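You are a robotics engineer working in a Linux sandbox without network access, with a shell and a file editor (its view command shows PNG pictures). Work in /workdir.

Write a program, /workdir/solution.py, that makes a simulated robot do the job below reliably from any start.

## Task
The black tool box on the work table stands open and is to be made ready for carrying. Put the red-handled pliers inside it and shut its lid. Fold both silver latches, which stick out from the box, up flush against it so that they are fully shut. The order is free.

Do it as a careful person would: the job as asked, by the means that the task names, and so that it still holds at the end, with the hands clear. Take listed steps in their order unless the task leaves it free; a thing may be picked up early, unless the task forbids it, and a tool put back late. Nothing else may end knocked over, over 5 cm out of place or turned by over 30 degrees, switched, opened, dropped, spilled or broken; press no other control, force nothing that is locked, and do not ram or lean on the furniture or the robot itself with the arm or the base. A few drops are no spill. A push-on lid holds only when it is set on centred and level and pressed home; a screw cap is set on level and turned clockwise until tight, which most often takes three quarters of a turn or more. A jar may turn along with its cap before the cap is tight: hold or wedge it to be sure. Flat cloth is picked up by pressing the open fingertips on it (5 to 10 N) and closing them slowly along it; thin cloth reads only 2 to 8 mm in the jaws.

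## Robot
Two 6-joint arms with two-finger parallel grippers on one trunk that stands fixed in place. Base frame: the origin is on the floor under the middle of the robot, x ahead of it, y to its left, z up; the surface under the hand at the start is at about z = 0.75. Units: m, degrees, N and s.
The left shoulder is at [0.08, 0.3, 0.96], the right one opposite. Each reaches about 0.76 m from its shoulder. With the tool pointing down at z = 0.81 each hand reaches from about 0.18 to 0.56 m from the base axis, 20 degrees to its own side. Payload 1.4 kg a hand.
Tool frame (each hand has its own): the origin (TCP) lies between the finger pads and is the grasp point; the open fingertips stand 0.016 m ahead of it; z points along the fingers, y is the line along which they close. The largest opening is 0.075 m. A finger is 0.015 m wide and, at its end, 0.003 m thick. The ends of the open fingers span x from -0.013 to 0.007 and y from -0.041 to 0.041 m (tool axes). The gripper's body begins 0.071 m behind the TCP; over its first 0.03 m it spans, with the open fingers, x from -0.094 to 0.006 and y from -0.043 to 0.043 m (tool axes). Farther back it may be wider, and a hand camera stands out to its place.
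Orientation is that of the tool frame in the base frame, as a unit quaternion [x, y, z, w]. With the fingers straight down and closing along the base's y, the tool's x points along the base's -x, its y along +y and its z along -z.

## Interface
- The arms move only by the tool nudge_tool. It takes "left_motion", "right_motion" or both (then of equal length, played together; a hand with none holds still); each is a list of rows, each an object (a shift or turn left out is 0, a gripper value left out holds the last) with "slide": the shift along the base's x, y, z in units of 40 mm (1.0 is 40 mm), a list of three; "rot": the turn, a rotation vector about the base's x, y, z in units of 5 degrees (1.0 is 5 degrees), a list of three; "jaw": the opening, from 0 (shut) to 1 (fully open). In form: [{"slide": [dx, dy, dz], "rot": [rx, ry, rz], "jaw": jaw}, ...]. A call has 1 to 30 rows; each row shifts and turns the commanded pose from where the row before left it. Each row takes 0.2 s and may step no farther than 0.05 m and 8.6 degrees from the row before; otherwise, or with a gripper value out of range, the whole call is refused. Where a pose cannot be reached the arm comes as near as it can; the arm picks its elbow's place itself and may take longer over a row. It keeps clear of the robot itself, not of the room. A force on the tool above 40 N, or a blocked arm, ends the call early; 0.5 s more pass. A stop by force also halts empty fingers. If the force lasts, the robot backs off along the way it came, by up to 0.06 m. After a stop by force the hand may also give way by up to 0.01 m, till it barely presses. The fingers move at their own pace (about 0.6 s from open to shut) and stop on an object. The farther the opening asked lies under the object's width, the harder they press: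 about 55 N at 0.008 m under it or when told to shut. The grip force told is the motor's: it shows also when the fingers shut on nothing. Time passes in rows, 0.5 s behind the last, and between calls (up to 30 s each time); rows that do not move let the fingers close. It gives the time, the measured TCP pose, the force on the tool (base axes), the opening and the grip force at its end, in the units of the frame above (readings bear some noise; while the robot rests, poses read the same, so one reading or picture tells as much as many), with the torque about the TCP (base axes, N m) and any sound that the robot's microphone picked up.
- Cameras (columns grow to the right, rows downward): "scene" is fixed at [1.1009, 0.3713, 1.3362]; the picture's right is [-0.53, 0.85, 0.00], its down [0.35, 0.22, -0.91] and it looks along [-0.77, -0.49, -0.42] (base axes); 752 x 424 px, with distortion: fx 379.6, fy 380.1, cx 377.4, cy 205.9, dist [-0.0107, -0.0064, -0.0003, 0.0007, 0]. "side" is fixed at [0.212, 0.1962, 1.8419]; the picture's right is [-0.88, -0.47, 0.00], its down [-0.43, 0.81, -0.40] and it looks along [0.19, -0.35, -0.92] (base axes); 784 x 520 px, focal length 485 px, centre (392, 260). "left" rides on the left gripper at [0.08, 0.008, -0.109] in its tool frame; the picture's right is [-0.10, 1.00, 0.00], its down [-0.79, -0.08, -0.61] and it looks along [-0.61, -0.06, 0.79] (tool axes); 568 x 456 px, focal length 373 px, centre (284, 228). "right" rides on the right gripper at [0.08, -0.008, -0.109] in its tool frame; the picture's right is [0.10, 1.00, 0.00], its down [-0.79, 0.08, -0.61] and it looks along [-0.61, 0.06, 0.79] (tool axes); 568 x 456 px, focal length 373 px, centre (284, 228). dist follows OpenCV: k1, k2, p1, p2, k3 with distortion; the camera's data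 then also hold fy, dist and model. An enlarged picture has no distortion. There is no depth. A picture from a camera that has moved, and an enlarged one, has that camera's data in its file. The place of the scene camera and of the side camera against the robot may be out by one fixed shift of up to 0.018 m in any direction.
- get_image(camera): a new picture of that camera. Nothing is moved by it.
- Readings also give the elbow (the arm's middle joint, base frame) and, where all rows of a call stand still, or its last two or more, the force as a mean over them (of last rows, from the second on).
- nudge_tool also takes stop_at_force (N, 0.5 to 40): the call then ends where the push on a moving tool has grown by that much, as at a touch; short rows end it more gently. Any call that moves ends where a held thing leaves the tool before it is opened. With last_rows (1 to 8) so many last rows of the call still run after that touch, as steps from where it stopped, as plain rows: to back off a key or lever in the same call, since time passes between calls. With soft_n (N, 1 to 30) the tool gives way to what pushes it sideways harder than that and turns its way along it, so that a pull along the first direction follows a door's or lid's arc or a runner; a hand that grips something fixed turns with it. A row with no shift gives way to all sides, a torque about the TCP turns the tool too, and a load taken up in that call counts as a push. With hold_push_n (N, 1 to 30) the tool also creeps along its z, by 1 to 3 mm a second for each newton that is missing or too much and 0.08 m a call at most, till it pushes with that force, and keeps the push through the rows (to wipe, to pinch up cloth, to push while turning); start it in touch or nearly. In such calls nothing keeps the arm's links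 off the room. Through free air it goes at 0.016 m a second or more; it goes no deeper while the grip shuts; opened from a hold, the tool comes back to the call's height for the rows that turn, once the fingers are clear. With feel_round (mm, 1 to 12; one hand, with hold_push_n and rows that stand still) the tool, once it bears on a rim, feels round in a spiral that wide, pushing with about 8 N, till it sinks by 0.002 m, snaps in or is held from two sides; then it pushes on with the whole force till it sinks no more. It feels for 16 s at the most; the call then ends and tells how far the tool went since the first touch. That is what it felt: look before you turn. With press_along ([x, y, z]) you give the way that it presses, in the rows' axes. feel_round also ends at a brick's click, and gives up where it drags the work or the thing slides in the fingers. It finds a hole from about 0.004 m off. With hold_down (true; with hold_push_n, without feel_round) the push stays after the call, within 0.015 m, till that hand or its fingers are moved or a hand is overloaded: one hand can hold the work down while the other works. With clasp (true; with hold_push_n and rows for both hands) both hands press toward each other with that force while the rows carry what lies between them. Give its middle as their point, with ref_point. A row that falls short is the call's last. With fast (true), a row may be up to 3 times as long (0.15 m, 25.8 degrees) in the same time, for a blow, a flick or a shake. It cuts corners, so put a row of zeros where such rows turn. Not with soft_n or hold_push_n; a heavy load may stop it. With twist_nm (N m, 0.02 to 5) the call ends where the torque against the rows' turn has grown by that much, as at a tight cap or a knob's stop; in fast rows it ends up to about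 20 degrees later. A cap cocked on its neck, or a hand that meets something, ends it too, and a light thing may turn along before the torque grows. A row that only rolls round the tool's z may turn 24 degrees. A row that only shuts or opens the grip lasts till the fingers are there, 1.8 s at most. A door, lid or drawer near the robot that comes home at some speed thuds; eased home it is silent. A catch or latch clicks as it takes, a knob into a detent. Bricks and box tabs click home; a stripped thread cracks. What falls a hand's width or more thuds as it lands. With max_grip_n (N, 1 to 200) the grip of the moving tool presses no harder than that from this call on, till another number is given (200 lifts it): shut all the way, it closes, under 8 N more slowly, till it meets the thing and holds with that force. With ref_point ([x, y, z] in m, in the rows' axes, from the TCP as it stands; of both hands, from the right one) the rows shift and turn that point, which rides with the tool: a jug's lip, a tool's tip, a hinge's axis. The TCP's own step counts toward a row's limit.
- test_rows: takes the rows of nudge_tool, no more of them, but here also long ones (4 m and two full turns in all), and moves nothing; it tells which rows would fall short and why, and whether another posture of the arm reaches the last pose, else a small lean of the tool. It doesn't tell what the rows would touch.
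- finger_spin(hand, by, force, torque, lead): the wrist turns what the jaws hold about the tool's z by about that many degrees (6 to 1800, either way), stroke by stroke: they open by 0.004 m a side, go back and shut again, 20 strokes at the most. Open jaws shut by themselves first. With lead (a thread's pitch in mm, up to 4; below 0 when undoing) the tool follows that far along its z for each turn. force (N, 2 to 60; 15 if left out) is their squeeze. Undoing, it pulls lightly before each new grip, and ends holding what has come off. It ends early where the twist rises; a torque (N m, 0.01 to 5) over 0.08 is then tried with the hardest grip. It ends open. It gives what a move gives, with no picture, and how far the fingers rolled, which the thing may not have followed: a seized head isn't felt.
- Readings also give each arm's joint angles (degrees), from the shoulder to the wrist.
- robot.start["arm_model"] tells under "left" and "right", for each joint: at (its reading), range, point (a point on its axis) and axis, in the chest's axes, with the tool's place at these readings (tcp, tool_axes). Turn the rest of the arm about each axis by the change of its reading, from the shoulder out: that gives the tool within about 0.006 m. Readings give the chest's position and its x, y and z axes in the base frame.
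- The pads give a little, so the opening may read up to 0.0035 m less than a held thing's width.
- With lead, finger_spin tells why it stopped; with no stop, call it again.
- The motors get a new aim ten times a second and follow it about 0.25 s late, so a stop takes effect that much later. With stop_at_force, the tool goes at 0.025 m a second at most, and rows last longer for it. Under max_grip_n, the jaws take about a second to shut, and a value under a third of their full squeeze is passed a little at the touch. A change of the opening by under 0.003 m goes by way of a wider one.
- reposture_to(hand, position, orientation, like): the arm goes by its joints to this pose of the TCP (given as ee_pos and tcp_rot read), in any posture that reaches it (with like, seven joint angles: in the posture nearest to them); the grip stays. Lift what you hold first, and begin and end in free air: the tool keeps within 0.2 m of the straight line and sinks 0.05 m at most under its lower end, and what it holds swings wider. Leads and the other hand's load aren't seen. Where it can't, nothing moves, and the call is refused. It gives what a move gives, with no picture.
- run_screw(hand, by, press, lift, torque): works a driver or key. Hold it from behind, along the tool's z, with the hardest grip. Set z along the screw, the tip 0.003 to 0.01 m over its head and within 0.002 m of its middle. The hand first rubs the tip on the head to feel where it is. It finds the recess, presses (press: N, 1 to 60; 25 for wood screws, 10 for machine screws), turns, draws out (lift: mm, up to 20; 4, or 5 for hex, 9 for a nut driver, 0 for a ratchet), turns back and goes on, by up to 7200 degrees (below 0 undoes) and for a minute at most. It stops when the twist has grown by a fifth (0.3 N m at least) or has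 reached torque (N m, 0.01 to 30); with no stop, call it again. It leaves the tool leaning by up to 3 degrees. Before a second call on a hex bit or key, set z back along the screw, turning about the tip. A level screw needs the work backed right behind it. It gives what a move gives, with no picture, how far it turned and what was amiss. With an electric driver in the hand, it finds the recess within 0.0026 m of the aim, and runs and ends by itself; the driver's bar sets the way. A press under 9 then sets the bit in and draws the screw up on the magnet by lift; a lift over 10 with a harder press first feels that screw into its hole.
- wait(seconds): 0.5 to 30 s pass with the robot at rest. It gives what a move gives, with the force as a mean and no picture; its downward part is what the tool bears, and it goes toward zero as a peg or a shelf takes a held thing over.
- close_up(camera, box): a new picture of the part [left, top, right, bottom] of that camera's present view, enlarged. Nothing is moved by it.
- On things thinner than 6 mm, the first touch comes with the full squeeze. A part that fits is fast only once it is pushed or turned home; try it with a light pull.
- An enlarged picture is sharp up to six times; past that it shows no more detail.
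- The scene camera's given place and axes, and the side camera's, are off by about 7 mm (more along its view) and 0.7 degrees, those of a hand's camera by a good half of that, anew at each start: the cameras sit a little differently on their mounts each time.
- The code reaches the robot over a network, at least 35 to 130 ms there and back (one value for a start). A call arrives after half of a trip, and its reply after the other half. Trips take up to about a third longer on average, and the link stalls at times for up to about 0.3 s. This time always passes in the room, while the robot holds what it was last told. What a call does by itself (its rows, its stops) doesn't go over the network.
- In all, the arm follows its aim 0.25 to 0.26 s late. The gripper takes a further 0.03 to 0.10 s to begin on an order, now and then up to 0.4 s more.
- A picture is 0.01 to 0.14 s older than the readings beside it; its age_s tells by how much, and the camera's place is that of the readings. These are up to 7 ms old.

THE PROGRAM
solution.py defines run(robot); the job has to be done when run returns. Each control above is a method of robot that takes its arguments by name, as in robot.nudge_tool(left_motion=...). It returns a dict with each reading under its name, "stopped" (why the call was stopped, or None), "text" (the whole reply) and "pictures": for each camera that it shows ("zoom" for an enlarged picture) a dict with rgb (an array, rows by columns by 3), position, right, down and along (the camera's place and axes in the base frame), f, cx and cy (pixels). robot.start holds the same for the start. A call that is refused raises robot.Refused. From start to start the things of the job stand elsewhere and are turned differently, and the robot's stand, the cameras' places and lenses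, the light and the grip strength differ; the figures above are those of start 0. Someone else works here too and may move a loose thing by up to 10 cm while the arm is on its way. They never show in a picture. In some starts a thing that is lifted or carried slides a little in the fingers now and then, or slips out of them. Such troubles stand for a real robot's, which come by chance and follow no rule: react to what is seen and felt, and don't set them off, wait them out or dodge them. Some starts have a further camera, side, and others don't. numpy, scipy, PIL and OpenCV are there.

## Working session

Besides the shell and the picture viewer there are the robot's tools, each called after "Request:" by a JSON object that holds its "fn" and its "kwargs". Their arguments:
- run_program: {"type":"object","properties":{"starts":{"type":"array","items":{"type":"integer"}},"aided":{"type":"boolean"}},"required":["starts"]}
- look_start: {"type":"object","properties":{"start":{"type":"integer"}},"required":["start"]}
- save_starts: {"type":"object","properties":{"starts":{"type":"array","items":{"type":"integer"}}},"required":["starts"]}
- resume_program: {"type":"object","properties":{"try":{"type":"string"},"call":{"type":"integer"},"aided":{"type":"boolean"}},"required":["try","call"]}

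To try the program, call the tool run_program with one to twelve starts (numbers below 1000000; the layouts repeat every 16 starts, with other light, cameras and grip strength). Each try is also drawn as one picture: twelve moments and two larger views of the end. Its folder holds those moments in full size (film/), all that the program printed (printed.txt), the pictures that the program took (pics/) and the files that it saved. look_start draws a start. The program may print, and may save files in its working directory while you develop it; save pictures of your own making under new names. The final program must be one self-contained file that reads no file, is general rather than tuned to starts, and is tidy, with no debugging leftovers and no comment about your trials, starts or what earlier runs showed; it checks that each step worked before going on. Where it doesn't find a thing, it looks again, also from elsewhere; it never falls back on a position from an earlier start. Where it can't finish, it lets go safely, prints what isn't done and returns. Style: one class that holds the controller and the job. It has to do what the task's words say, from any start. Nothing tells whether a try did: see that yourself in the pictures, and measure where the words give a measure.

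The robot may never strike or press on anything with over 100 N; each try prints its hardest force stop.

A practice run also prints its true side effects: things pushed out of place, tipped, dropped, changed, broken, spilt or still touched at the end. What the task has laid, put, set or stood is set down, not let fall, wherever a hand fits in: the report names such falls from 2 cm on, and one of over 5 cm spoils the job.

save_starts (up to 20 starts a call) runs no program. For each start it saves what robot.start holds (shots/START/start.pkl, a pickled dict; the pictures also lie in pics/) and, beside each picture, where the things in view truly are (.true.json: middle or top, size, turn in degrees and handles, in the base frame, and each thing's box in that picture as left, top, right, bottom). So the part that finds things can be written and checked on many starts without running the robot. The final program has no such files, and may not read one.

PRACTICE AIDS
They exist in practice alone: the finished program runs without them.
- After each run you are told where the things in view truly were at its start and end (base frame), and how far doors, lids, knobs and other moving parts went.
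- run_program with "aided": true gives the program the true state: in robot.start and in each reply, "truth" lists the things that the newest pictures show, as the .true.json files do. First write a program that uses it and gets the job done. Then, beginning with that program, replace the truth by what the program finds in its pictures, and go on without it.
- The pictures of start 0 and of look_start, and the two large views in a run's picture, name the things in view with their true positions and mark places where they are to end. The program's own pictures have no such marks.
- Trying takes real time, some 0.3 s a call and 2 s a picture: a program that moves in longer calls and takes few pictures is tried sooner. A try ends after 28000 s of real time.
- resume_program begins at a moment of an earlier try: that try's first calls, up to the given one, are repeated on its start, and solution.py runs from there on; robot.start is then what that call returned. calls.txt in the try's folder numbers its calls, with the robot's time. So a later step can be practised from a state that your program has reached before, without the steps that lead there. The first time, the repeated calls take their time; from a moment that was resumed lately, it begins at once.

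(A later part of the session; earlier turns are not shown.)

Request:
{"fn": "run_program", "kwargs": {"starts": [320,321,322,324,326,327], "aided": true}}

```text
start 320: the program ran to its end; ended at 265 s after 117 calls; force stops 0; side effects: none; picture: runs/041_start320/film.png
truly, at the start (base frame, m): pliers middle [0.251, -0.132, 0.758], turned -123.0 degrees; tool box top [0.587, -0.036, 0.76], turned -135.0 degrees; tool box lid middle [0.707, -0.165, 0.975], turned to 105.0 degrees (shut 0.0, open 105.0); left catch middle [0.572, 0.13, 0.841], turned to 100.0 degrees (shut 0.0, open 100.0); right catch middle [0.417, -0.025, 0.835], turned to 100.0 degrees (shut 0.0, open 100.0); screw middle [0.502, -0.327, 0.821], turned -135.0 degrees; screw middle [0.678, -0.298, 0.769], turned 156.0 degrees; screw middle [0.684, -0.295, 0.766], turned -90.0 degrees; screw middle [0.693, -0.305, 0.766], turned 174.0 degrees; screw middle [0.696, -0.303, 0.771], turned -19.0 degrees; chair seat middle [0.502, -0.598, 0.79], turned -135.0 degrees; screw middle [0.705, -0.312, 0.77], turned -131.0 degrees; washer middle [0.703, -0.286, 0.763], turned -75.0 degrees; screw middle [0.708, -0.287, 0.767], turned 75.0 degrees; screw middle [0.71, -0.266, 0.766], turned 48.0 degrees; tool box middle [0.585, -0.037, 0.82], turned -135.0 degrees
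truly, at the end (base frame, m): pliers middle [0.55, -0.066, 0.767], turned -157.0 degrees; tool box top [0.587, -0.036, 0.76], turned -135.0 degrees; tool box lid middle [0.707, -0.165, 0.975], turned to 105.0 degrees (shut 0.0, open 105.0); left catch middle [0.572, 0.13, 0.841], turned to 100.0 degrees (shut 0.0, open 100.0); right catch middle [0.417, -0.025, 0.835], turned to 100.0 degrees (shut 0.0, open 100.0); screw middle [0.502, -0.327, 0.821], turned -135.0 degrees; chair seat middle [0.502, -0.598, 0.79], turned -135.0 degrees; screw middle [0.587, -0.422, 0.821], turned -135.0 degrees; flat screwdriver middle [0.301, -0.785, 0.764], turned -39.0 degrees
truly, parts that move: tool box lid turns from 0 (shut) to 105 (open) degrees: 105 at the start, 105 to 105 on the way, 105 at the end; left catch turns from 0 (shut) to 100 (open) degrees: 100 at the start, 100 to 100 on the way, 100 at the end; right catch turns from 0 (shut) to 100 (open) degrees: 100 at the start, 100 to 100 on the way, 100 at the end
PROP end 2.5
PROPPED lid 105.0 L 100.0 R 100.0 box [0.585, -0.037, 0.82] pl [0.441, -0.227, 0.827] -137.0 tilt 59
stowed True lid 105.0 L 100.0 R 100.0 box [0.585, -0.037, 0.82] pl [0.55, -0.066, 0.767] -157.0 tilt 1 ['scene']
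t 265.5 cpu 103

start 321: the program ran to its end; ended at 247 s after 97 calls; force stops 0; side effects: none; picture: runs/041_start321/film.png
truly, at the start (base frame, m): pliers middle [0.251, -0.137, 0.758], turned -113.0 degrees; tool box top [0.587, 0.034, 0.76], turned -135.0 degrees; tool box lid middle [0.707, -0.095, 0.975], turned to 105.0 degrees (shut 0.0, open 105.0); left catch middle [0.572, 0.201, 0.841], turned to 100.0 degrees (shut 0.0, open 100.0); right catch middle [0.417, 0.045, 0.835], turned to 100.0 degrees (shut 0.0, open 100.0); screw middle [0.502, -0.256, 0.821], turned -135.0 degrees; chair seat middle [0.502, -0.527, 0.79], turned -135.0 degrees; screw middle [0.678, -0.227, 0.769], turned 156.0 degrees; screw middle [0.684, -0.224, 0.766], turned -90.0 degrees; screw middle [0.696, -0.232, 0.771], turned -19.0 degrees; screw middle [0.705, -0.241, 0.77], turned -131.0 degrees; tool box middle [0.585, 0.033, 0.82], turned -135.0 degrees; washer middle [0.703, -0.216, 0.763], turned -75.0 degrees; screw middle [0.708, -0.216, 0.767], turned 75.0 degrees; screw middle [0.714, -0.235, 0.771], turned -158.0 degrees; screw middle [0.723, -0.26, 0.769], turned 87.0 degrees
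truly, at the end (base frame, m): pliers middle [0.542, 0.011, 0.767], turned -155.0 degrees; tool box top [0.587, 0.034, 0.76], turned -135.0 degrees; tool box lid middle [0.708, -0.095, 0.975], turned to 105.0 degrees (shut 0.0, open 105.0); left catch middle [0.571, 0.201, 0.841], turned to 100.0 degrees (shut 0.0, open 100.0); right catch middle [0.417, 0.044, 0.835], turned to 100.0 degrees (shut 0.0, open 100.0); chair seat middle [0.502, -0.527, 0.79], turned -135.0 degrees; flat screwdriver middle [0.301, -0.714, 0.764], turned -39.0 degrees; screw middle [0.502, -0.256, 0.821], turned -135.0 degrees; screw middle [0.587, -0.351, 0.821], turned -135.0 degrees; tension knob middle [0.124, -0.815, 0.846], turned to 720.0 degrees (shut 0.0, open 2160.0); gas lift column middle [0.185, -0.869, 1.078], slid to 0.1 (shut 0.0, open 0.1)
truly, parts that move: tool box lid turns from 0 (shut) to 105 (open) degrees: 105 at the start, 105 to 105 on the way, 105 at the end; left catch turns from 0 (shut) to 100 (open) degrees: 100 at the start, 100 to 100 on the way, 100 at the end; right catch turns from 0 (shut) to 100 (open) degrees: 100 at the start, 100 to 100 on the way, 100 at the end; tension knob turns from 0 (shut) to 2160 (open) degrees: 720 at the start, 720 to 720 on the way, 720 at the end; gas lift column slides from 0 (shut) to 100 (open) mm: 100 at the start, 100 to 100 on the way, 100 at the end
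PROP corner 2.3
PROPPED lid 105.0 L 100.0 R 100.0 box [0.585, 0.033, 0.82] pl [0.412, -0.029, 0.88] -89.0 tilt 2
stowed True lid 105.0 L 100.0 R 100.0 box [0.585, 0.033, 0.82] pl [0.542, 0.011, 0.767] -155.0 tilt 1 ['scene']
t 246.9 cpu 91

start 322: the program ran to its end; ended at 252 s after 113 calls; force stops 1, the hardest at 40 N; side effects: none; picture: runs/041_start322/film.png
truly, at the start (base frame, m): pliers middle [0.334, -0.149, 0.758], turned -129.0 degrees; tool box top [0.622, 0.07, 0.76], turned -135.0 degrees; tool box lid middle [0.742, -0.059, 0.975], turned to 105.0 degrees (shut 0.0, open 105.0); left catch middle [0.607, 0.236, 0.841], turned to 100.0 degrees (shut 0.0, open 100.0); right catch middle [0.452, 0.081, 0.835], turned to 100.0 degrees (shut 0.0, open 100.0); screw middle [0.537, -0.221, 0.821], turned -135.0 degrees; chair seat middle [0.538, -0.492, 0.79], turned -135.0 degrees; tool box middle [0.621, 0.069, 0.82], turned -135.0 degrees; flat screwdriver middle [0.336, -0.679, 0.764], turned -39.0 degrees; screw middle [0.772, -0.237, 0.766], turned 21.0 degrees; screw middle [0.779, -0.253, 0.766], turned 165.0 degrees; screw middle [0.775, -0.217, 0.767], turned 54.0 degrees; screw tray middle [0.771, -0.207, 0.77], turned -135.0 degrees; washer middle [0.794, -0.245, 0.763], turned -95.0 degrees; washer middle [0.792, -0.223, 0.763], turned -115.0 degrees; screw middle [0.801, -0.264, 0.766], turned 123.0 degrees
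truly, at the end (base frame, m): pliers middle [0.564, 0.049, 0.766], turned -156.0 degrees; tool box top [0.623, 0.07, 0.76], turned -135.0 degrees; tool box lid middle [0.743, -0.059, 0.975], turned to 105.0 degrees (shut 0.0, open 105.0); left catch middle [0.607, 0.236, 0.841], turned to 100.0 degrees (shut 0.0, open 100.0); right catch middle [0.452, 0.08, 0.835], turned to 100.0 degrees (shut 0.0, open 100.0); flat screwdriver middle [0.336, -0.679, 0.764], turned -39.0 degrees; chair seat middle [0.538, -0.492, 0.79], turned -135.0 degrees; tension knob middle [0.159, -0.78, 0.846], turned to 720.0 degrees (shut 0.0, open 2160.0); gas lift column middle [0.221, -0.834, 1.078], slid to 0.1 (shut 0.0, open 0.1); screw middle [0.537, -0.221, 0.821], turned -135.0 degrees; screw middle [0.622, -0.316, 0.821], turned -135.0 degrees; rocking housing middle [0.201, -0.816, 0.809], turned to -0.0 degrees (shut 0.0, open 12.0)
truly, parts that move: tool box lid turns from 0 (shut) to 105 (open) degrees: 105 at the start, 105 to 105 on the way, 105 at the end; left catch turns from 0 (shut) to 100 (open) degrees: 100 at the start, 100 to 100 on the way, 100 at the end; right catch turns from 0 (shut) to 100 (open) degrees: 100 at the start, 100 to 100 on the way, 100 at the end; tension knob turns from 0 (shut) to 2160 (open) degrees: 720 at the start, 720 to 720 on the way, 720 at the end; gas lift column slides from 0 (shut) to 100 (open) mm: 100 at the start, 100 to 100 on the way, 100 at the end; rocking housing turns from 0 (shut) to 12 (open) degrees: -0 at the start, -0 to -0 on the way, -0 at the end
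PROP corner 2.4
PROPPED lid 105.0 L 100.0 R 100.0 box [0.621, 0.069, 0.82] pl [0.45, -0.007, 0.88] -89.0 tilt 2
Trying again: right hand: stopped in row 10 (right hand): the force on the tool passed its limit at 40 N (the readings are from after the stop); the commanded pose is now the measured one.
stowed True lid 105.0 L 100.0 R 100.0 box [0.621, 0.069, 0.82] pl [0.564, 0.049, 0.766] -156.0 tilt 1 ['scene']
t 251.5 cpu 91

start 324: the program ran to its end; ended at 1590 s after 505 calls; force stops 0; side effects: pliers on the floor; pliers was dropped, not set down; pliers was let fall 70 cm into its place; picture: runs/041_start324/film.png
truly, at the start (base frame, m): pliers middle [0.287, -0.126, 0.758], turned -174.0 degrees; tool box top [0.658, 0.034, 0.76], turned -135.0 degrees; tool box lid middle [0.778, -0.095, 0.975], turned to 105.0 degrees (shut 0.0, open 105.0); left catch middle [0.642, 0.201, 0.841], turned to 100.0 degrees (shut 0.0, open 100.0); right catch middle [0.487, 0.045, 0.835], turned to 100.0 degrees (shut 0.0, open 100.0); screw middle [0.573, -0.256, 0.821], turned -135.0 degrees; chair seat middle [0.573, -0.527, 0.79], turned -135.0 degrees; screw middle [0.749, -0.227, 0.769], turned 156.0 degrees; tool box middle [0.656, 0.033, 0.82], turned -135.0 degrees; flat screwdriver middle [0.372, -0.714, 0.764], turned -39.0 degrees; screw middle [0.807, -0.272, 0.766], turned 21.0 degrees; screw tray middle [0.806, -0.242, 0.77], turned -135.0 degrees; screw middle [0.81, -0.252, 0.767], turned 54.0 degrees; cross-head screwdriver middle [0.718, -0.153, 0.764], turned -140.0 degrees; screw middle [0.815, -0.289, 0.766], turned 165.0 degrees; screw middle [0.807, -0.223, 0.766], turned -152.0 degrees
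truly, at the end (base frame, m): pliers middle [0.466, 0.12, 0.008], turned 78.0 degrees; tool box top [0.658, 0.034, 0.76], turned -135.0 degrees; tool box lid middle [0.778, -0.095, 0.975], turned to 105.0 degrees (shut 0.0, open 105.0); left catch middle [0.642, 0.201, 0.841], turned to 100.0 degrees (shut 0.0, open 100.0); right catch middle [0.487, 0.045, 0.835], turned to 100.0 degrees (shut 0.0, open 100.0); flat screwdriver middle [0.372, -0.714, 0.764], turned -39.0 degrees; chair seat middle [0.573, -0.527, 0.79], turned -135.0 degrees; tension knob middle [0.195, -0.815, 0.846], turned to 720.0 degrees (shut 0.0, open 2160.0); gas lift column middle [0.256, -0.869, 1.078], slid to 0.1 (shut 0.0, open 0.1); screw middle [0.658, -0.351, 0.821], turned -135.0 degrees; rocking housing middle [0.236, -0.852, 0.809], turned to -0.0 degrees (shut 0.0, open 12.0)
truly, parts that move: tool box lid turns from 0 (shut) to 105 (open) degrees: 105 at the start, 105 to 105 on the way, 105 at the end; left catch turns from 0 (shut) to 100 (open) degrees: 100 at the start, 100 to 100 on the way, 100 at the end; right catch turns from 0 (shut) to 100 (open) degrees: 100 at the start, 100 to 100 on the way, 100 at the end; tension knob turns from 0 (shut) to 2160 (open) degrees: 720 at the start, 720 to 720 on the way, 720 at the end; gas lift column slides from 0 (shut) to 100 (open) mm: 100 at the start, 100 to 100 on the way, 100 at the end; rocking housing turns from 0 (shut) to 12 (open) degrees: -0 at the start, -0 to -0 on the way, -0 at the end
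PROP front 2.5
PROPPED lid 105.0 L 100.0 R 100.0 box [0.656, 0.033, 0.82] pl [0.568, 0.149, 0.826] 139.0 tilt 59
Trying again: left hand: stopped in row 12 (left hand): the held thing left the tool; the commanded pose is now the measured one.
Trying again: the pliers were not found.
Trying again: the pliers were not found.
Trying again: the pliers were not found.
Trying again: the pliers were not found.
Trying again: the pliers were not found.
Trying again: the pliers were not found.
Trying again: the pliers were not found.
Trying again: the pliers were not found.
Trying again: the pliers were not found.
Trying again: the pliers were not found.
Trying again: the pliers were not found.
Trying again: the pliers were not found.
stowed False lid 105.0 L 100.0 R 100.0 box [0.656, 0.033, 0.82] pl [0.466, 0.12, 0.008] 78.0 tilt 179 ['scene']
t 1589.5 cpu 566

start 326: the program ran to its end; ended at 246 s after 114 calls; force stops 0; side effects: none; picture: runs/041_start326/film.png
truly, at the start (base frame, m): pliers middle [0.473, -0.273, 0.758], turned 111.0 degrees; tool box top [0.591, 0.139, 0.76], turned -90.0 degrees; tool box lid middle [0.767, 0.133, 0.975], turned to 105.0 degrees (shut 0.0, open 105.0); left catch middle [0.462, 0.247, 0.841], turned to 100.0 degrees (shut 0.0, open 100.0); right catch middle [0.463, 0.027, 0.835], turned to 100.0 degrees (shut 0.0, open 100.0); tool box middle [0.59, 0.137, 0.82], turned -90.0 degrees; cross-head screwdriver middle [0.766, 0.05, 0.764], turned -95.0 degrees
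truly, at the end (base frame, m): pliers middle [0.655, 0.084, 0.766], turned 101.0 degrees; tool box top [0.591, 0.139, 0.76], turned -90.0 degrees; tool box lid middle [0.767, 0.133, 0.975], turned to 105.0 degrees (shut 0.0, open 105.0); left catch middle [0.462, 0.247, 0.841], turned to 100.0 degrees (shut 0.0, open 100.0); right catch middle [0.463, 0.027, 0.835], turned to 100.0 degrees (shut 0.0, open 100.0)
truly, parts that move: tool box lid turns from 0 (shut) to 105 (open) degrees: 105 at the start, 105 to 105 on the way, 105 at the end; left catch turns from 0 (shut) to 100 (open) degrees: 100 at the start, 100 to 100 on the way, 100 at the end; right catch turns from 0 (shut) to 100 (open) degrees: 100 at the start, 100 to 100 on the way, 100 at the end
PROP end 2.5
PROPPED lid 105.0 L 100.0 R 100.0 box [0.59, 0.138, 0.82] pl [0.516, -0.103, 0.825] -90.0 tilt 57
stowed True lid 105.0 L 100.0 R 100.0 box [0.59, 0.138, 0.82] pl [0.655, 0.084, 0.766] 101.0 tilt 3 ['side', 'scene']
t 246.0 cpu 79

start 327: the program ran to its end; ended at 457 s after 216 calls; force stops 0; side effects: none; picture: runs/041_start327/film.png
truly, at the start (base frame, m): pliers middle [0.224, -0.21, 0.758], turned -155.0 degrees; tool box top [0.552, 0.07, 0.76], turned -135.0 degrees; tool box lid middle [0.672, -0.059, 0.975], turned to 105.0 degrees (shut 0.0, open 105.0); left catch middle [0.536, 0.236, 0.841], turned to 100.0 degrees (shut 0.0, open 100.0); right catch middle [0.381, 0.081, 0.835], turned to 100.0 degrees (shut 0.0, open 100.0); screw middle [0.551, -0.316, 0.821], turned -135.0 degrees; chair seat middle [0.467, -0.492, 0.79], turned -135.0 degrees; tool box middle [0.55, 0.069, 0.82], turned -135.0 degrees; screw middle [0.643, -0.192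, 0.769], turned 156.0 degrees; washer middle [0.66, -0.283, 0.751], turned -135.0 degrees; screw middle [0.661, -0.197, 0.771], turned -19.0 degrees; screw middle [0.67, -0.206, 0.77], turned -131.0 degrees; screw middle [0.688, -0.225, 0.769], turned 87.0 degrees; screw middle [0.679, -0.2, 0.771], turned -158.0 degrees; screw middle [0.673, -0.181, 0.767], turned 75.0 degrees; screw middle [0.701, -0.237, 0.766], turned 21.0 degrees
truly, at the end (base frame, m): pliers middle [0.525, 0.039, 0.767], turned -156.0 degrees; tool box top [0.552, 0.07, 0.76], turned -135.0 degrees; tool box lid middle [0.672, -0.059, 0.975], turned to 105.0 degrees (shut 0.0, open 105.0); left catch middle [0.536, 0.236, 0.841], turned to 100.0 degrees (shut 0.0, open 100.0); right catch middle [0.381, 0.08, 0.835], turned to 100.0 degrees (shut 0.0, open 100.0); chair seat middle [0.467, -0.492, 0.79], turned -135.0 degrees; flat screwdriver middle [0.266, -0.679, 0.764], turned -39.0 degrees; screw middle [0.467, -0.221, 0.821], turned -135.0 degrees; screw middle [0.551, -0.316, 0.821], turned -135.0 degrees; screw middle [0.639, -0.404, 0.821], turned -135.0 degrees; gas lift column middle [0.15, -0.834, 1.078], slid to 0.1 (shut 0.0, open 0.1); tension knob middle [0.089, -0.78, 0.846], turned to 720.0 degrees (shut 0.0, open 2160.0); rocking housing middle [0.13, -0.816, 0.809], turned to -0.0 degrees (shut 0.0, open 12.0)
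truly, parts that move: tool box lid turns from 0 (shut) to 105 (open) degrees: 105 at the start, 105 to 105 on the way, 105 at the end; left catch turns from 0 (shut) to 100 (open) degrees: 100 at the start, 100 to 100 on the way, 100 at the end; right catch turns from 0 (shut) to 100 (open) degrees: 100 at the start, 100 to 100 on the way, 100 at the end; gas lift column slides from 0 (shut) to 100 (open) mm: 100 at the start, 100 to 100 on the way, 100 at the end; tension knob turns from 0 (shut) to 2160 (open) degrees: 720 at the start, 720 to 720 on the way, 720 at the end; rocking housing turns from 0 (shut) to 12 (open) degrees: -0 at the start, -0 to -0 on the way, -0 at the end
Trying again: the pliers have moved.
PROP corner 2.5
PROPPED lid 105.0 L 100.0 R 100.0 box [0.55, 0.069, 0.82] pl [0.38, 0.003, 0.88] -89.0 tilt 2
stowed True lid 105.0 L 100.0 R 100.0 box [0.55, 0.069, 0.82] pl [0.525, 0.039, 0.767] -156.0 tilt 1 ['side', 'scene']
t 457.2 cpu 179
```

```bash
cd /workdir; cp dev/main_v32.py solution.py; f(){ sed -n '/^PROPPED/,$p' runs/041_start$1/log.txt | grep -v "observe\|picture #\|travel\|settle" | sed 's/lid 105.0 L 100.0 R 100.0 box \[[^]]*\]//; s/eyes.*truth/truth/; s/err \[[^]]*\] \[[^]]*\]//' | cut -c1-250 | sed 's/^ *//' | head -$2; }; f 324 42; echo =====; f 322 48
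```

```text
PROPPED  pl [0.568, 0.149, 0.826] 139.0 tilt 59
stow_pliers []
find_pliers []
inspect_pliers ['left']
triangulate_pliers ['left']
l t136.5 n16 tip [-0.327  0.082  0.3  ]  trim [0. 0. 0.] F [-5.8, 0.4, -5.1] T [-0.01, 0.08, 0.0] w 0.0665   |  pl [0.568, 0.149, 0.826] 139.0 tilt 59
l t141.8 n9 tip [-0.189 -0.017  0.243]  trim [0. 0. 0.] F [-9.4, 7.8, -4.4] T [-0.1, -0.01, -0.04] w 0.0665   |  pl [0.568, 0.149, 0.826] 139.0 tilt 59
l t145.9 n12 tip [-0.305 -0.094  0.296]  trim [0. 0. 0.] F [2.3, -1.5, 3.0] T [-0.04, 0.09, -0.03] w 0.0665   |  pl [0.568, 0.149, 0.826] 139.0 tilt 59
fit3d score 0.78 at [0.562 0.14  0.832] x [-0.446  0.388 -0.807] z [-0.496  0.643  0.583] spread 1 truth {'name': 'pliers', 'centre': [0.568, 0.149, 0.826], 'size': [0.173, 0.04, 0.016], 'yaw': 139.0, 'tilt': 59, 'foot_top_z': [0.748, 0.905],
pick_up []
search (4.61, 'left', [[2.0, 21.0, 109.0, 11.0, 42.0, 33.0], [-9.0, 41.0, 97.0, -4.0, 34.0, 23.0]])
sight_box ['left']
l t156.2 n15 tip [-0.244  0.031  0.146]  trim [0. 0. 0.] F [1.0, -0.1, 1.9] T [0.08, 0.08, 0.04] w 0.0665   |  pl [0.568, 0.149, 0.826] 139.0 tilt 59
inspect_pliers ['left']
triangulate_pliers ['left']
l t161.0 n15 tip [-0.245  0.044  0.266]  trim [0. 0. 0.] F [-5.5, 3.6, -4.8] T [-0.09, -0.07, -0.08] w 0.0665   |  pl [0.568, 0.149, 0.826] 139.0 tilt 59
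l t165.2 n6 tip [-0.266 -0.095  0.269]  trim [0. 0. 0.] F [0.4, -0.7, -1.3] T [-0.12, -0.03, -0.02] w 0.0665   |  pl [0.568, 0.149, 0.826] 139.0 tilt 59
l t168.0 n6 tip [-0.299 -0.066  0.398]  trim [0. 0. 0.] F [-2.7, 1.7, -6.3] T [-0.03, -0.11, 0.08] w 0.0665   |  pl [0.568, 0.149, 0.826] 139.0 tilt 59
fit3d score 0.70 at [0.557 0.145 0.834] x [-0.471  0.402 -0.785] z [-0.508  0.604  0.615] spread 1 truth {'name': 'pliers', 'centre': [0.568, 0.149, 0.826], 'size': [0.173, 0.04, 0.016], 'yaw': 139.0, 'tilt': 59, 'foot_top_z': [0.748, 0.905],
search (4.64, 'left', [[2.0, 18.0, 109.0, 14.0, 38.0, 32.0], [-9.0, 39.0, 97.0, -1.0, 31.0, 22.0]])
seize ['left']
l t177.0 n15 tip [-0.231  0.023  0.154]  trim [0. 0. 0.] F [3.5, 0.0, 2.5] T [0.06, 0.07, 0.0] w 0.0749   |  pl [0.568, 0.149, 0.826] 139.0 tilt 59
l t178.0 n2 tip [-0.203  0.018  0.125]  trim [0. 0. 0.] F [-7.4, 0.2, 0.2] T [-0.04, 0.01, -0.1] w 0.0749   |  pl [0.568, 0.149, 0.826] 139.0 tilt 59
sink ['left']
l t178.8 n1 tip [-0.198  0.015  0.119]  trim [0. 0. 0.] F [-4.7, 1.0, 1.5] T [-0.04, 0.11, -0.02] w 0.0749   |  pl [0.568, 0.149, 0.826] 139.0 tilt 59
l t179.5 n1 tip [-0.19   0.015  0.112]  trim [0. 0. 0.] F [-4.4, 0.9, 0.4] T [-0.02, 0.04, -0.04] w 0.0749   |  pl [0.568, 0.149, 0.826] 139.0 tilt 59
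l t180.2 n1 tip [-0.181  0.014  0.106]  trim [0. 0. 0.] F [-6.1, 0.1, 1.7] T [0.0, 0.08, -0.02] w 0.0749   |  pl [0.568, 0.149, 0.826] 139.0 tilt 59
l t181.0 n1 tip [-0.172  0.015  0.1  ]  trim [0. 0. 0.] F [-8.4, 2.0, 1.0] T [0.0, 0.09, -0.08] w 0.0749   |  pl [0.568, 0.149, 0.826] 139.0 tilt 59
spot left score 0.95 shown 0.95 at [0.562 0.139 0.844] 135.7 spread 0 raised 0.000
l t182.4 n1 tip [-0.169  0.012  0.1  ]  trim [ 2. -2.  0.] F [-1.2, 0.2, 0.6] T [-0.04, 0.17, -0.02] w 0.0749   |  pl [0.568, 0.149, 0.826] 139.0 tilt 59
l t183.2 n1 tip [-0.168  0.013  0.101]  trim [ 3. -1.  1.] F [-4.8, 0.3, 0.7] T [0.01, 0.1, 0.07] w 0.0749   |  pl [0.568, 0.149, 0.826] 139.0 tilt 59
sink ['left']
l t183.9 n1 tip [-0.16   0.013  0.094]  trim [ 3. -1.  1.] F [-7.2, 1.4, 0.8] T [0.02, 0.05, -0.04] w 0.0749   |  pl [0.568, 0.149, 0.826] 139.0 tilt 59
l t184.7 n1 tip [-0.149  0.012  0.086]  trim [ 3. -1.  1.] F [-5.7, 0.5, 2.3] T [0.01, 0.05, -0.03] w 0.0749   |  pl [0.568, 0.149, 0.826] 139.0 tilt 59
l t185.4 n1 tip [-0.14   0.011  0.079]  trim [ 3. -1.  1.] F [-6.5, 1.4, 2.1] T [0.01, 0.09, -0.04] w 0.0749   |  pl [0.568, 0.149, 0.826] 139.0 tilt 59
l t186.4 n2 tip [-0.13   0.01   0.073]  trim [ 3. -1.  1.] F [-5.4, 1.5, 1.0] T [0.0, 0.05, -0.03] w 0.0749   |  pl [0.568, 0.149, 0.826] 139.0 tilt 59
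l t187.9 n4 tip [-0.129  0.011  0.074]  trim [ 3. -1.  1.] F [-6.0, 1.5, 0.6] T [-0.04, -0.17, -0.05] w 0.049   |  pl [0.567, 0.148, 0.826] 137.0 tilt 59
plan_lifting ['left']
search (2.12, 'left', [[-7.0, 34.0, 103.0, 0.0, 33.0, 27.0], [-7.0, 24.0, 72.0, 41.0, 33.0, 27.0]])
l t193.3 n22 tip [-0.152  0.012  0.144]  trim [0. 0. 0.] F [0.7, 1.0, 0.9] T [0.02, 0.1, 0.0] w 0.0 stopped in row 12 (left hand): the held thing left the tool; the commanded pose is now the measured one  |  pl [0.546, 0.156, 0.816] 137.0 tilt 46
!! left hand: stopped in row 12 (left hand): the held thing left the tool; the commanded pose is now the measured one
!! left hand: stopped in row 12 (left hand): the held thing left the tool; the commanded pose is now the measured one
=====
PROPPED  pl [0.45, -0.007, 0.88] -89.0 tilt 2
stow_pliers []
find_pliers []
inspect_pliers ['left']
triangulate_pliers ['left']
l t121.7 n28 tip [-0.204 -0.185  0.349]  trim [0. 0. 0.] F [-0.8, 6.7, -6.0] T [-0.14, 0.09, 0.04] w 0.0751   |  pl [0.45, -0.007, 0.88] -89.0 tilt 2
l t130.4 n27 tip [-0.204 -0.211  0.301]  trim [0. 0. 0.] F [1.5, 0.2, 0.8] T [0.0, -0.03, -0.07] w 0.0751   |  pl [0.45, -0.007, 0.88] -89.0 tilt 2
l t132.8 n3 tip [-0.223 -0.198  0.331]  trim [0. 0. 0.] F [4.1, -0.6, 2.3] T [0.1, -0.06, -0.01] w 0.0751   |  pl [0.45, -0.007, 0.88] -89.0 tilt 2
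fit3d score 0.74 at [ 0.46  -0.005  0.887] x [ 0.031 -0.998 -0.048] z [-0.059 -0.049  0.997] spread 0 truth {'name': 'pliers', 'centre': [0.45, -0.007, 0.88], 'size': [0.173, 0.04, 0.016], 'yaw': -89.0, 'tilt': 2, 'foot_top_z': [0.869, 0.891]
pick_up []
search (1.42, 'left', [[-33.0, 24.0, 67.0, 74.0, 24.0, 51.0], [-32.0, 43.0, 67.0, 56.0, 24.0, 53.0]])
search (2.52, 'right', [[38.0, 33.0, 56.0, 68.0, -24.0, -50.0], [38.0, 35.0, 82.0, 39.0, -24.0, -50.0]])
l t144.3 n15 tip [-0.51   0.045  0.233]  trim [0. 0. 0.] F [2.1, -0.1, 0.8] T [-0.01, -0.01, 0.02] w 0.0751   |  pl [0.45, -0.007, 0.88] -89.0 tilt 2
sight_box ['right']
r t151.3 n30 tip [ 0.082 -0.155  0.345]  trim [0. 0. 0.] F [-8.3, -4.8, -7.2] T [0.15, -0.03, 0.01] w 0.0697   |  pl [0.45, -0.007, 0.88] -89.0 tilt 2
inspect_pliers ['right']
triangulate_pliers ['right']
r t157.3 n21 tip [-0.163 -0.286  0.348]  trim [0. 0. 0.] F [6.4, 2.2, 5.4] T [-0.01, 0.0, 0.03] w 0.0697   |  pl [0.45, -0.007, 0.88] -89.0 tilt 2
r t161.5 n6 tip [-0.04  -0.302  0.298]  trim [0. 0. 0.] F [0.2, 1.9, 1.8] T [-0.08, -0.09, -0.04] w 0.0697   |  pl [0.45, -0.007, 0.88] -89.0 tilt 2
r t164.9 n9 tip [-0.095 -0.267  0.245]  trim [0. 0. 0.] F [-1.6, -3.3, -2.0] T [0.06, 0.03, 0.04] w 0.0697   |  pl [0.45, -0.007, 0.88] -89.0 tilt 2
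fit3d score 0.71 at [ 0.458 -0.007  0.887] x [ 0.028 -0.998 -0.05 ] z [-0.057 -0.052  0.997] spread 0 truth {'name': 'pliers', 'centre': [0.45, -0.007, 0.88], 'size': [0.173, 0.04, 0.016], 'yaw': -89.0, 'tilt': 2, 'foot_top_z': [0.869, 0.891]
search (2.5, 'right', [[38.0, 32.0, 54.0, 71.0, -24.0, -49.0], [38.0, 33.0, 82.0, 41.0, -24.0, -49.0]])
seize ['right']
r t174.2 n15 tip [-0.092 -0.146  0.251]  trim [0. 0. 0.] F [-8.5, -5.9, -5.9] T [0.01, -0.05, -0.12] w 0.0748   |  pl [0.45, -0.007, 0.88] -89.0 tilt 2
r t175.2 n2 tip [-0.092 -0.145  0.199]  trim [0. 0. 0.] F [7.2, 5.7, 2.7] T [-0.07, 0.06, -0.02] w 0.0748   |  pl [0.45, -0.007, 0.88] -89.0 tilt 2
sink ['right']
r t176.2 n2 tip [-0.092 -0.146  0.183]  trim [0. 0. 0.] F [3.4, 4.6, 1.3] T [-0.02, 0.06, -0.05] w 0.0748   |  pl [0.45, -0.007, 0.88] -89.0 tilt 2
r t176.9 n1 tip [-0.092 -0.144  0.174]  trim [0. 0. 0.] F [5.4, 3.6, 1.0] T [-0.07, 0.07, -0.06] w 0.0748   |  pl [0.45, -0.007, 0.88] -89.0 tilt 2
r t177.7 n1 tip [-0.092 -0.145  0.164]  trim [0. 0. 0.] F [3.9, 3.3, 1.3] T [-0.06, 0.05, -0.07] w 0.0748   |  pl [0.45, -0.007, 0.88] -89.0 tilt 2
spot right score 0.96 shown 0.79 at [0.461 0.    0.887] -88.7 spread 0 raised 0.000
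r t179.2 n1 tip [-0.089 -0.14   0.177]  trim [3. 0. 5.] F [-4.5, -2.9, -1.9] T [0.01, -0.01, -0.06] w 0.0748   |  pl [0.45, -0.007, 0.88] -89.0 tilt 2
r t180.0 n1 tip [-0.089 -0.141  0.172]  trim [ 2. -0. -1.] F [1.7, 1.0, 2.4] T [-0.02, 0.01, -0.07] w 0.0748   |  pl [0.45, -0.007, 0.88] -89.0 tilt 2
r t180.8 n1 tip [-0.089 -0.141  0.168]  trim [ 1. -0. -3.] F [1.4, 2.1, 1.4] T [-0.07, 0.03, -0.06] w 0.0748   |  pl [0.45, -0.007, 0.88] -89.0 tilt 2
r t181.6 n1 tip [-0.089 -0.142  0.168]  trim [ 1. -0. -1.] F [-0.5, 0.4, 0.1] T [-0.03, -0.02, -0.05] w 0.0748   |  pl [0.45, -0.007, 0.88] -89.0 tilt 2
sink ['right']
r t182.3 n1 tip [-0.089 -0.141  0.158]  trim [ 1. -0. -1.] F [0.7, 0.7, 0.7] T [-0.06, 0.04, -0.03] w 0.0748   |  pl [0.45, -0.007, 0.88] -89.0 tilt 2
r t183.1 n1 tip [-0.089 -0.139  0.149]  trim [ 1. -0. -1.] F [2.3, 3.1, 2.6] T [-0.08, 0.08, -0.04] w 0.0748   |  pl [0.45, -0.007, 0.88] -89.0 tilt 2
r t183.9 n1 tip [-0.089 -0.138  0.137]  trim [ 1. -0. -1.] F [0.7, 0.4, 1.9] T [-0.03, 0.04, -0.08] w 0.0748   |  pl [0.45, -0.007, 0.88] -89.0 tilt 2
r t184.9 n2 tip [-0.089 -0.138  0.124]  trim [ 1. -0. -1.] F [-0.3, 0.7, 2.2] T [-0.05, 0.04, -0.09] w 0.0748   |  pl [0.45, -0.007, 0.88] -89.0 tilt 2
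r t185.7 n1 tip [-0.089 -0.139  0.12 ]  trim [ 0. -1. -5.] F [-0.4, 0.9, 1.2] T [-0.1, 0.05, -0.07] w 0.0748   |  pl [0.45, -0.007, 0.88] -89.0 tilt 2
r t187.3 n4 tip [-0.092 -0.14   0.12 ]  trim [ 0. -1. -5.] F [2.5, 1.9, 3.5] T [-0.12, 0.09, -0.07] w 0.0541   |  pl [0.448, -0.007, 0.88] -88.0 tilt 2
plan_lifting ['right']
search (1.51, 'right', [[37.0, 32.0, 81.0, 43.0, -25.0, -50.0], [37.0, 30.0, 44.0, 73.0, -25.0, -50.0]])
r t194.2 n20 tip [-0.081 -0.142  0.312]  trim [ 0. -1. -5.] F [-8.8, -6.0, -9.3] T [0.12, -0.19, -0.03] w 0.0541   |  pl [0.448, -0.017, 1.065] -87.0 tilt 10
set_down ['right']
find_box []
search (2.32, 'right', [[36.0, 44.0, 48.0, 39.0, 5.0, 12.0], [36.0, 70.0, 43.0, 31.0, 4.0, 13.0]])
r t201.4 n15 tip [-0.004 -0.028  0.22 ]  trim [0. 0. 0.] F [-8.1, -6.2, -4.3] T [0.0, -0.04, 0.09] w 0.0541   |  pl [0.548, 0.039, 0.971] -155.0 tilt 17
```

```bash
cd /workdir; sed -n '/^PROPPED/,$p' runs/041_start322/log.txt | grep -v "observe\|picture #\|travel\|settle" | sed 's/lid 105.0 L 100.0 R 100.0 box \[[^]]*\]//; s/eyes.*truth/truth/' | cut -c1-290 | sed 's/^ *//' | sed -n 47,82p; grep -c fit3d runs/041_*/log.txt; grep -h fit3d runs/041_start324/log.txt | cut -c1-60 | tr -s ' ' | head -20
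```

```text
search (2.32, 'right', [[36.0, 44.0, 48.0, 39.0, 5.0, 12.0], [36.0, 70.0, 43.0, 31.0, 4.0, 13.0]])
r t201.4 n15 tip [-0.004 -0.028  0.22 ] err [ -7.  -3. -15.] [-2.   2.2  0.7] trim [0. 0. 0.] F [-8.1, -6.2, -4.3] T [0.0, -0.04, 0.09] w 0.0541   |  pl [0.548, 0.039, 0.971] -155.0 tilt 17
find_box []
r t204.4 n2 tip [-0.002 -0.016  0.232] err [ -5.   0. -13.] [-1.4  1.4  0.7] trim [ 7.  3. 10.] F [-12.7, -9.1, -8.6] T [0.09, -0.18, 0.12] w 0.0541   |  pl [0.551, 0.041, 0.965] -155.0 tilt 16
r t209.4 n22 tip [-0.001 -0.011  0.016] err [ -6.  -1. -11.] [-1.   1.   0.4] trim [ 7.  3. 10.] F [5.7, 5.2, -1.6] T [-0.06, 0.03, 0.06] w 0.0534   |  pl [0.553, 0.041, 0.774] -156.0 tilt 11
let_go ['right']
touch_down ['right']
r t210.2 n1 tip [-0.001 -0.012  0.013] err [-7. -2. -9.] [-1.   1.3  0.3] trim [ 7.  3. 10.] F [-1.8, -1.4, -1.0] T [0.02, -0.06, 0.03] w 0.0534   |  pl [0.552, 0.04, 0.772] -156.0 tilt 11
r t211.1 n1 tip [-0.002 -0.012  0.012] err [-7. -1. -7.] [-1.   1.3  0.3] trim [ 7.  3. 10.] F [-3.7, -3.2, -1.2] T [0.07, -0.04, 0.04] w 0.0534   |  pl [0.552, 0.041, 0.771] -156.0 tilt 11
r t211.9 n1 tip [-0.001 -0.012  0.011] err [-7. -1. -4.] [-1.   1.3  0.3] trim [ 7.  3. 10.] F [-4.2, -2.0, 0.2] T [-0.15, 0.03, -0.04] w 0.0534   |  pl [0.552, 0.041, 0.771] -156.0 tilt 11
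r t212.7 n1 tip [-0.001 -0.012  0.01 ] err [-6. -2. -0.] [-1.   1.3  0.3] trim [ 7.  3. 10.] F [-6.5, -2.8, 3.2] T [-0.18, 0.24, 0.0] w 0.0534   |  pl [0.552, 0.041, 0.771] -156.0 tilt 11
r t213.4 n1 tip [-0.001 -0.011  0.01 ] err [-6. -1.  4.] [-1.   1.3  0.3] trim [ 7.  3. 10.] F [2.9, 3.4, 3.9] T [-0.31, 0.35, 0.0] w 0.0534   |  pl [0.553, 0.041, 0.771] -156.0 tilt 11
r t214.2 n1 tip [-0.001 -0.011  0.01 ] err [-6. -1.  8.] [-0.9  1.1  0.5] trim [ 7.  3. 10.] F [3.6, 4.1, 3.9] T [-0.29, 0.35, 0.0] w 0.0534   |  pl [0.553, 0.041, 0.771] -156.0 tilt 11
r t215.0 n1 tip [-0.001 -0.011  0.009] err [-6. -1. 10.] [-1.   1.1  0.3] trim [ 7.  3. 10.] F [7.8, 6.7, 6.3] T [-0.43, 0.38, -0.06] w 0.0534   |  pl [0.554, 0.041, 0.771] -155.0 tilt 11
r t215.8 n1 tip [-0.001 -0.011  0.008] err [-6. -1. 14.] [-1.   1.1  0.3] trim [ 7.  3. 10.] F [9.6, 7.8, 6.6] T [-0.48, 0.47, -0.06] w 0.0534   |  pl [0.554, 0.041, 0.771] -155.0 tilt 11
r t216.6 n1 tip [-0.001 -0.011  0.008] err [-6. -1. 17.] [-1.   1.   0.3] trim [ 7.  3. 10.] F [7.2, 5.4, 7.9] T [-0.52, 0.43, -0.08] w 0.0534   |  pl [0.554, 0.041, 0.771] -155.0 tilt 11
r t217.4 n1 tip [-0.001 -0.01   0.007] err [-5. -1. 21.] [-0.9  0.9  0.2] trim [ 7.  3. 10.] F [7.0, 6.7, 8.5] T [-0.62, 0.55, -0.06] w 0.0534   |  pl [0.555, 0.042, 0.771] -155.0 tilt 11
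r t218.2 n1 tip [-0.    -0.009  0.007] err [-4.  0. 25.] [-0.5  0.5  0.2] trim [ 7.  3. 10.] F [-1.1, 0.3, 7.2] T [-0.35, 0.37, -0.04] w 0.0534   |  pl [0.557, 0.043, 0.771] -155.0 tilt 11
r t218.9 n1 tip [-0.001 -0.009  0.006] err [-4.  0. 28.] [-0.5  0.5  0.2] trim [ 7.  3. 10.] F [-3.5, -1.6, 9.8] T [-0.48, 0.46, -0.07] w 0.0534   |  pl [0.557, 0.043, 0.771] -155.0 tilt 11
r t219.7 n1 tip [-0.    -0.008  0.006] err [-4.  1. 32.] [-0.4  0.4  0.2] trim [ 7.  3. 10.] F [-4.1, -1.2, 10.2] T [-0.5, 0.44, -0.08] w 0.0534   |  pl [0.558, 0.043, 0.771] -155.0 tilt 11
r t220.5 n1 tip [-0.001 -0.008  0.006] err [-4.  1. 36.] [-0.4  0.2  0.2] trim [ 7.  3. 10.] F [-8.9, -4.8, 11.7] T [-0.6, 0.5, -0.12] w 0.0534   |  pl [0.558, 0.043, 0.771] -155.0 tilt 11
r t221.3 n1 tip [ 0.    -0.006  0.005] err [-2.  2. 39.] [-0.2 -0.2  0.1] trim [ 7.  3. 10.] F [-7.5, -3.7, 12.0] T [-0.62, 0.56, -0.11] w 0.0534   |  pl [0.56, 0.045, 0.771] -155.0 tilt 11
r t222.1 n1 tip [ 0.    -0.004  0.005] err [-1.  3. 44.] [ 0.1 -0.6  0. ] trim [ 7.  3. 10.] F [-7.1, -3.7, 11.6] T [-0.59, 0.51, -0.1] w 0.0534   |  pl [0.561, 0.045, 0.771] -155.0 tilt 11
r t222.9 n1 tip [ 0.001 -0.001  0.004] err [ 2.  4. 48.] [ 0.3 -1.2 -0.1] trim [ 7.  3. 10.] F [-4.9, -2.3, 12.3] T [-0.59, 0.56, -0.12] w 0.0534   |  pl [0.564, 0.047, 0.771] -155.0 tilt 11
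r t224.5 n4 tip [-0.004  0.003  0.006] err [ 0. 11. 49.] [ 1.1 -1.6  0.3] trim [ 7.  3. 10.] F [2.6, 4.6, 13.1] T [-0.78, 0.43, -0.23] w 0.0714   |  pl [0.564, 0.049, 0.766] -156.0 tilt 1
r t227.0 n18 tip [-0.002 -0.012  0.054] err [   8.   11. -196.] [-8.2 12.3  0.1] trim [0. 0. 0.] F [9.2, 6.8, 1.1] T [-0.08, 0.12, 0.0] w 0.0714 stopped in row 10 (right hand): the force on the tool passed its limit at 40 N (the readings are from after the stop); the commanded pose is 
!! right hand: stopped in row 10 (right hand): the force on the tool passed its limit at 40 N (the readings are from after the stop); the commanded pose is now the measured one
!! right hand: stopped in row 10 (right hand): the force on the tool passed its limit at 40 N (the readings are from after the stop); the commanded pose is now the measured one
draw_back []
back_off ['left']
back_off ['right']
r t228.4 n4 tip [-0.009 -0.037  0.089] err [-2. -3.  1.] [-0.6  0.6  0.1] trim [0. 0. 0.] F [11.9, 8.4, 2.0] T [-0.05, 0.13, 0.03] w 0.0714   |  pl [0.564, 0.049, 0.766] -156.0 tilt 1
r t229.8 n4 tip [-0.007 -0.036  0.141] err [-0. -2. 12.] [ 0.7 -0.9 -0.1] trim [0. 0. 0.] F [-11.2, -7.9, -2.2] T [0.04, -0.07, -0.02] w 0.0714   |  pl [0.564, 0.049, 0.766] -156.0 tilt 1
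r t236.7 n30 tip [ 0.177 -0.569  0.303] err [55.  1. 55.] [-7.7 -5.5 10.1] trim [0. 0. 0.] F [3.5, -2.3, 2.8] T [-0.09, 0.01, 0.09] w 0.0714   |  pl [0.564, 0.049, 0.766] -156.0 tilt 1
r t237.7 n2 tip [ 0.138 -0.606  0.262] err [ 2. -2.  8.] [-0.9  0.1  0.8] trim [0. 0. 0.] F [4.7, -2.5, 3.7] T [-0.09, 0.0, -0.02] w 0.0714   |  pl [0.564, 0.049, 0.766] -156.0 tilt 1
restate_aim ['right']
runs/041_start320/log.txt:3
runs/041_start321/log.txt:2
runs/041_start322/log.txt:2
runs/041_start324/log.txt:5
runs/041_start326/log.txt:2
runs/041_start327/log.txt:2
 fit3d score 0.78 at [0.562 0.14 0.832] x [-0.446 0
 fit3d score 0.70 at [0.557 0.145 0.834] x [-0.471 0
 fit3d score 0.72 at [0.533 0.141 0.819] x [-0.4 0
 fit3d score 0.72 at [0.531 0.142 0.821] x [-0.427 0
 fit3d score 0.00 at [0.317 0.261 0.868] x [-0.162 0
```

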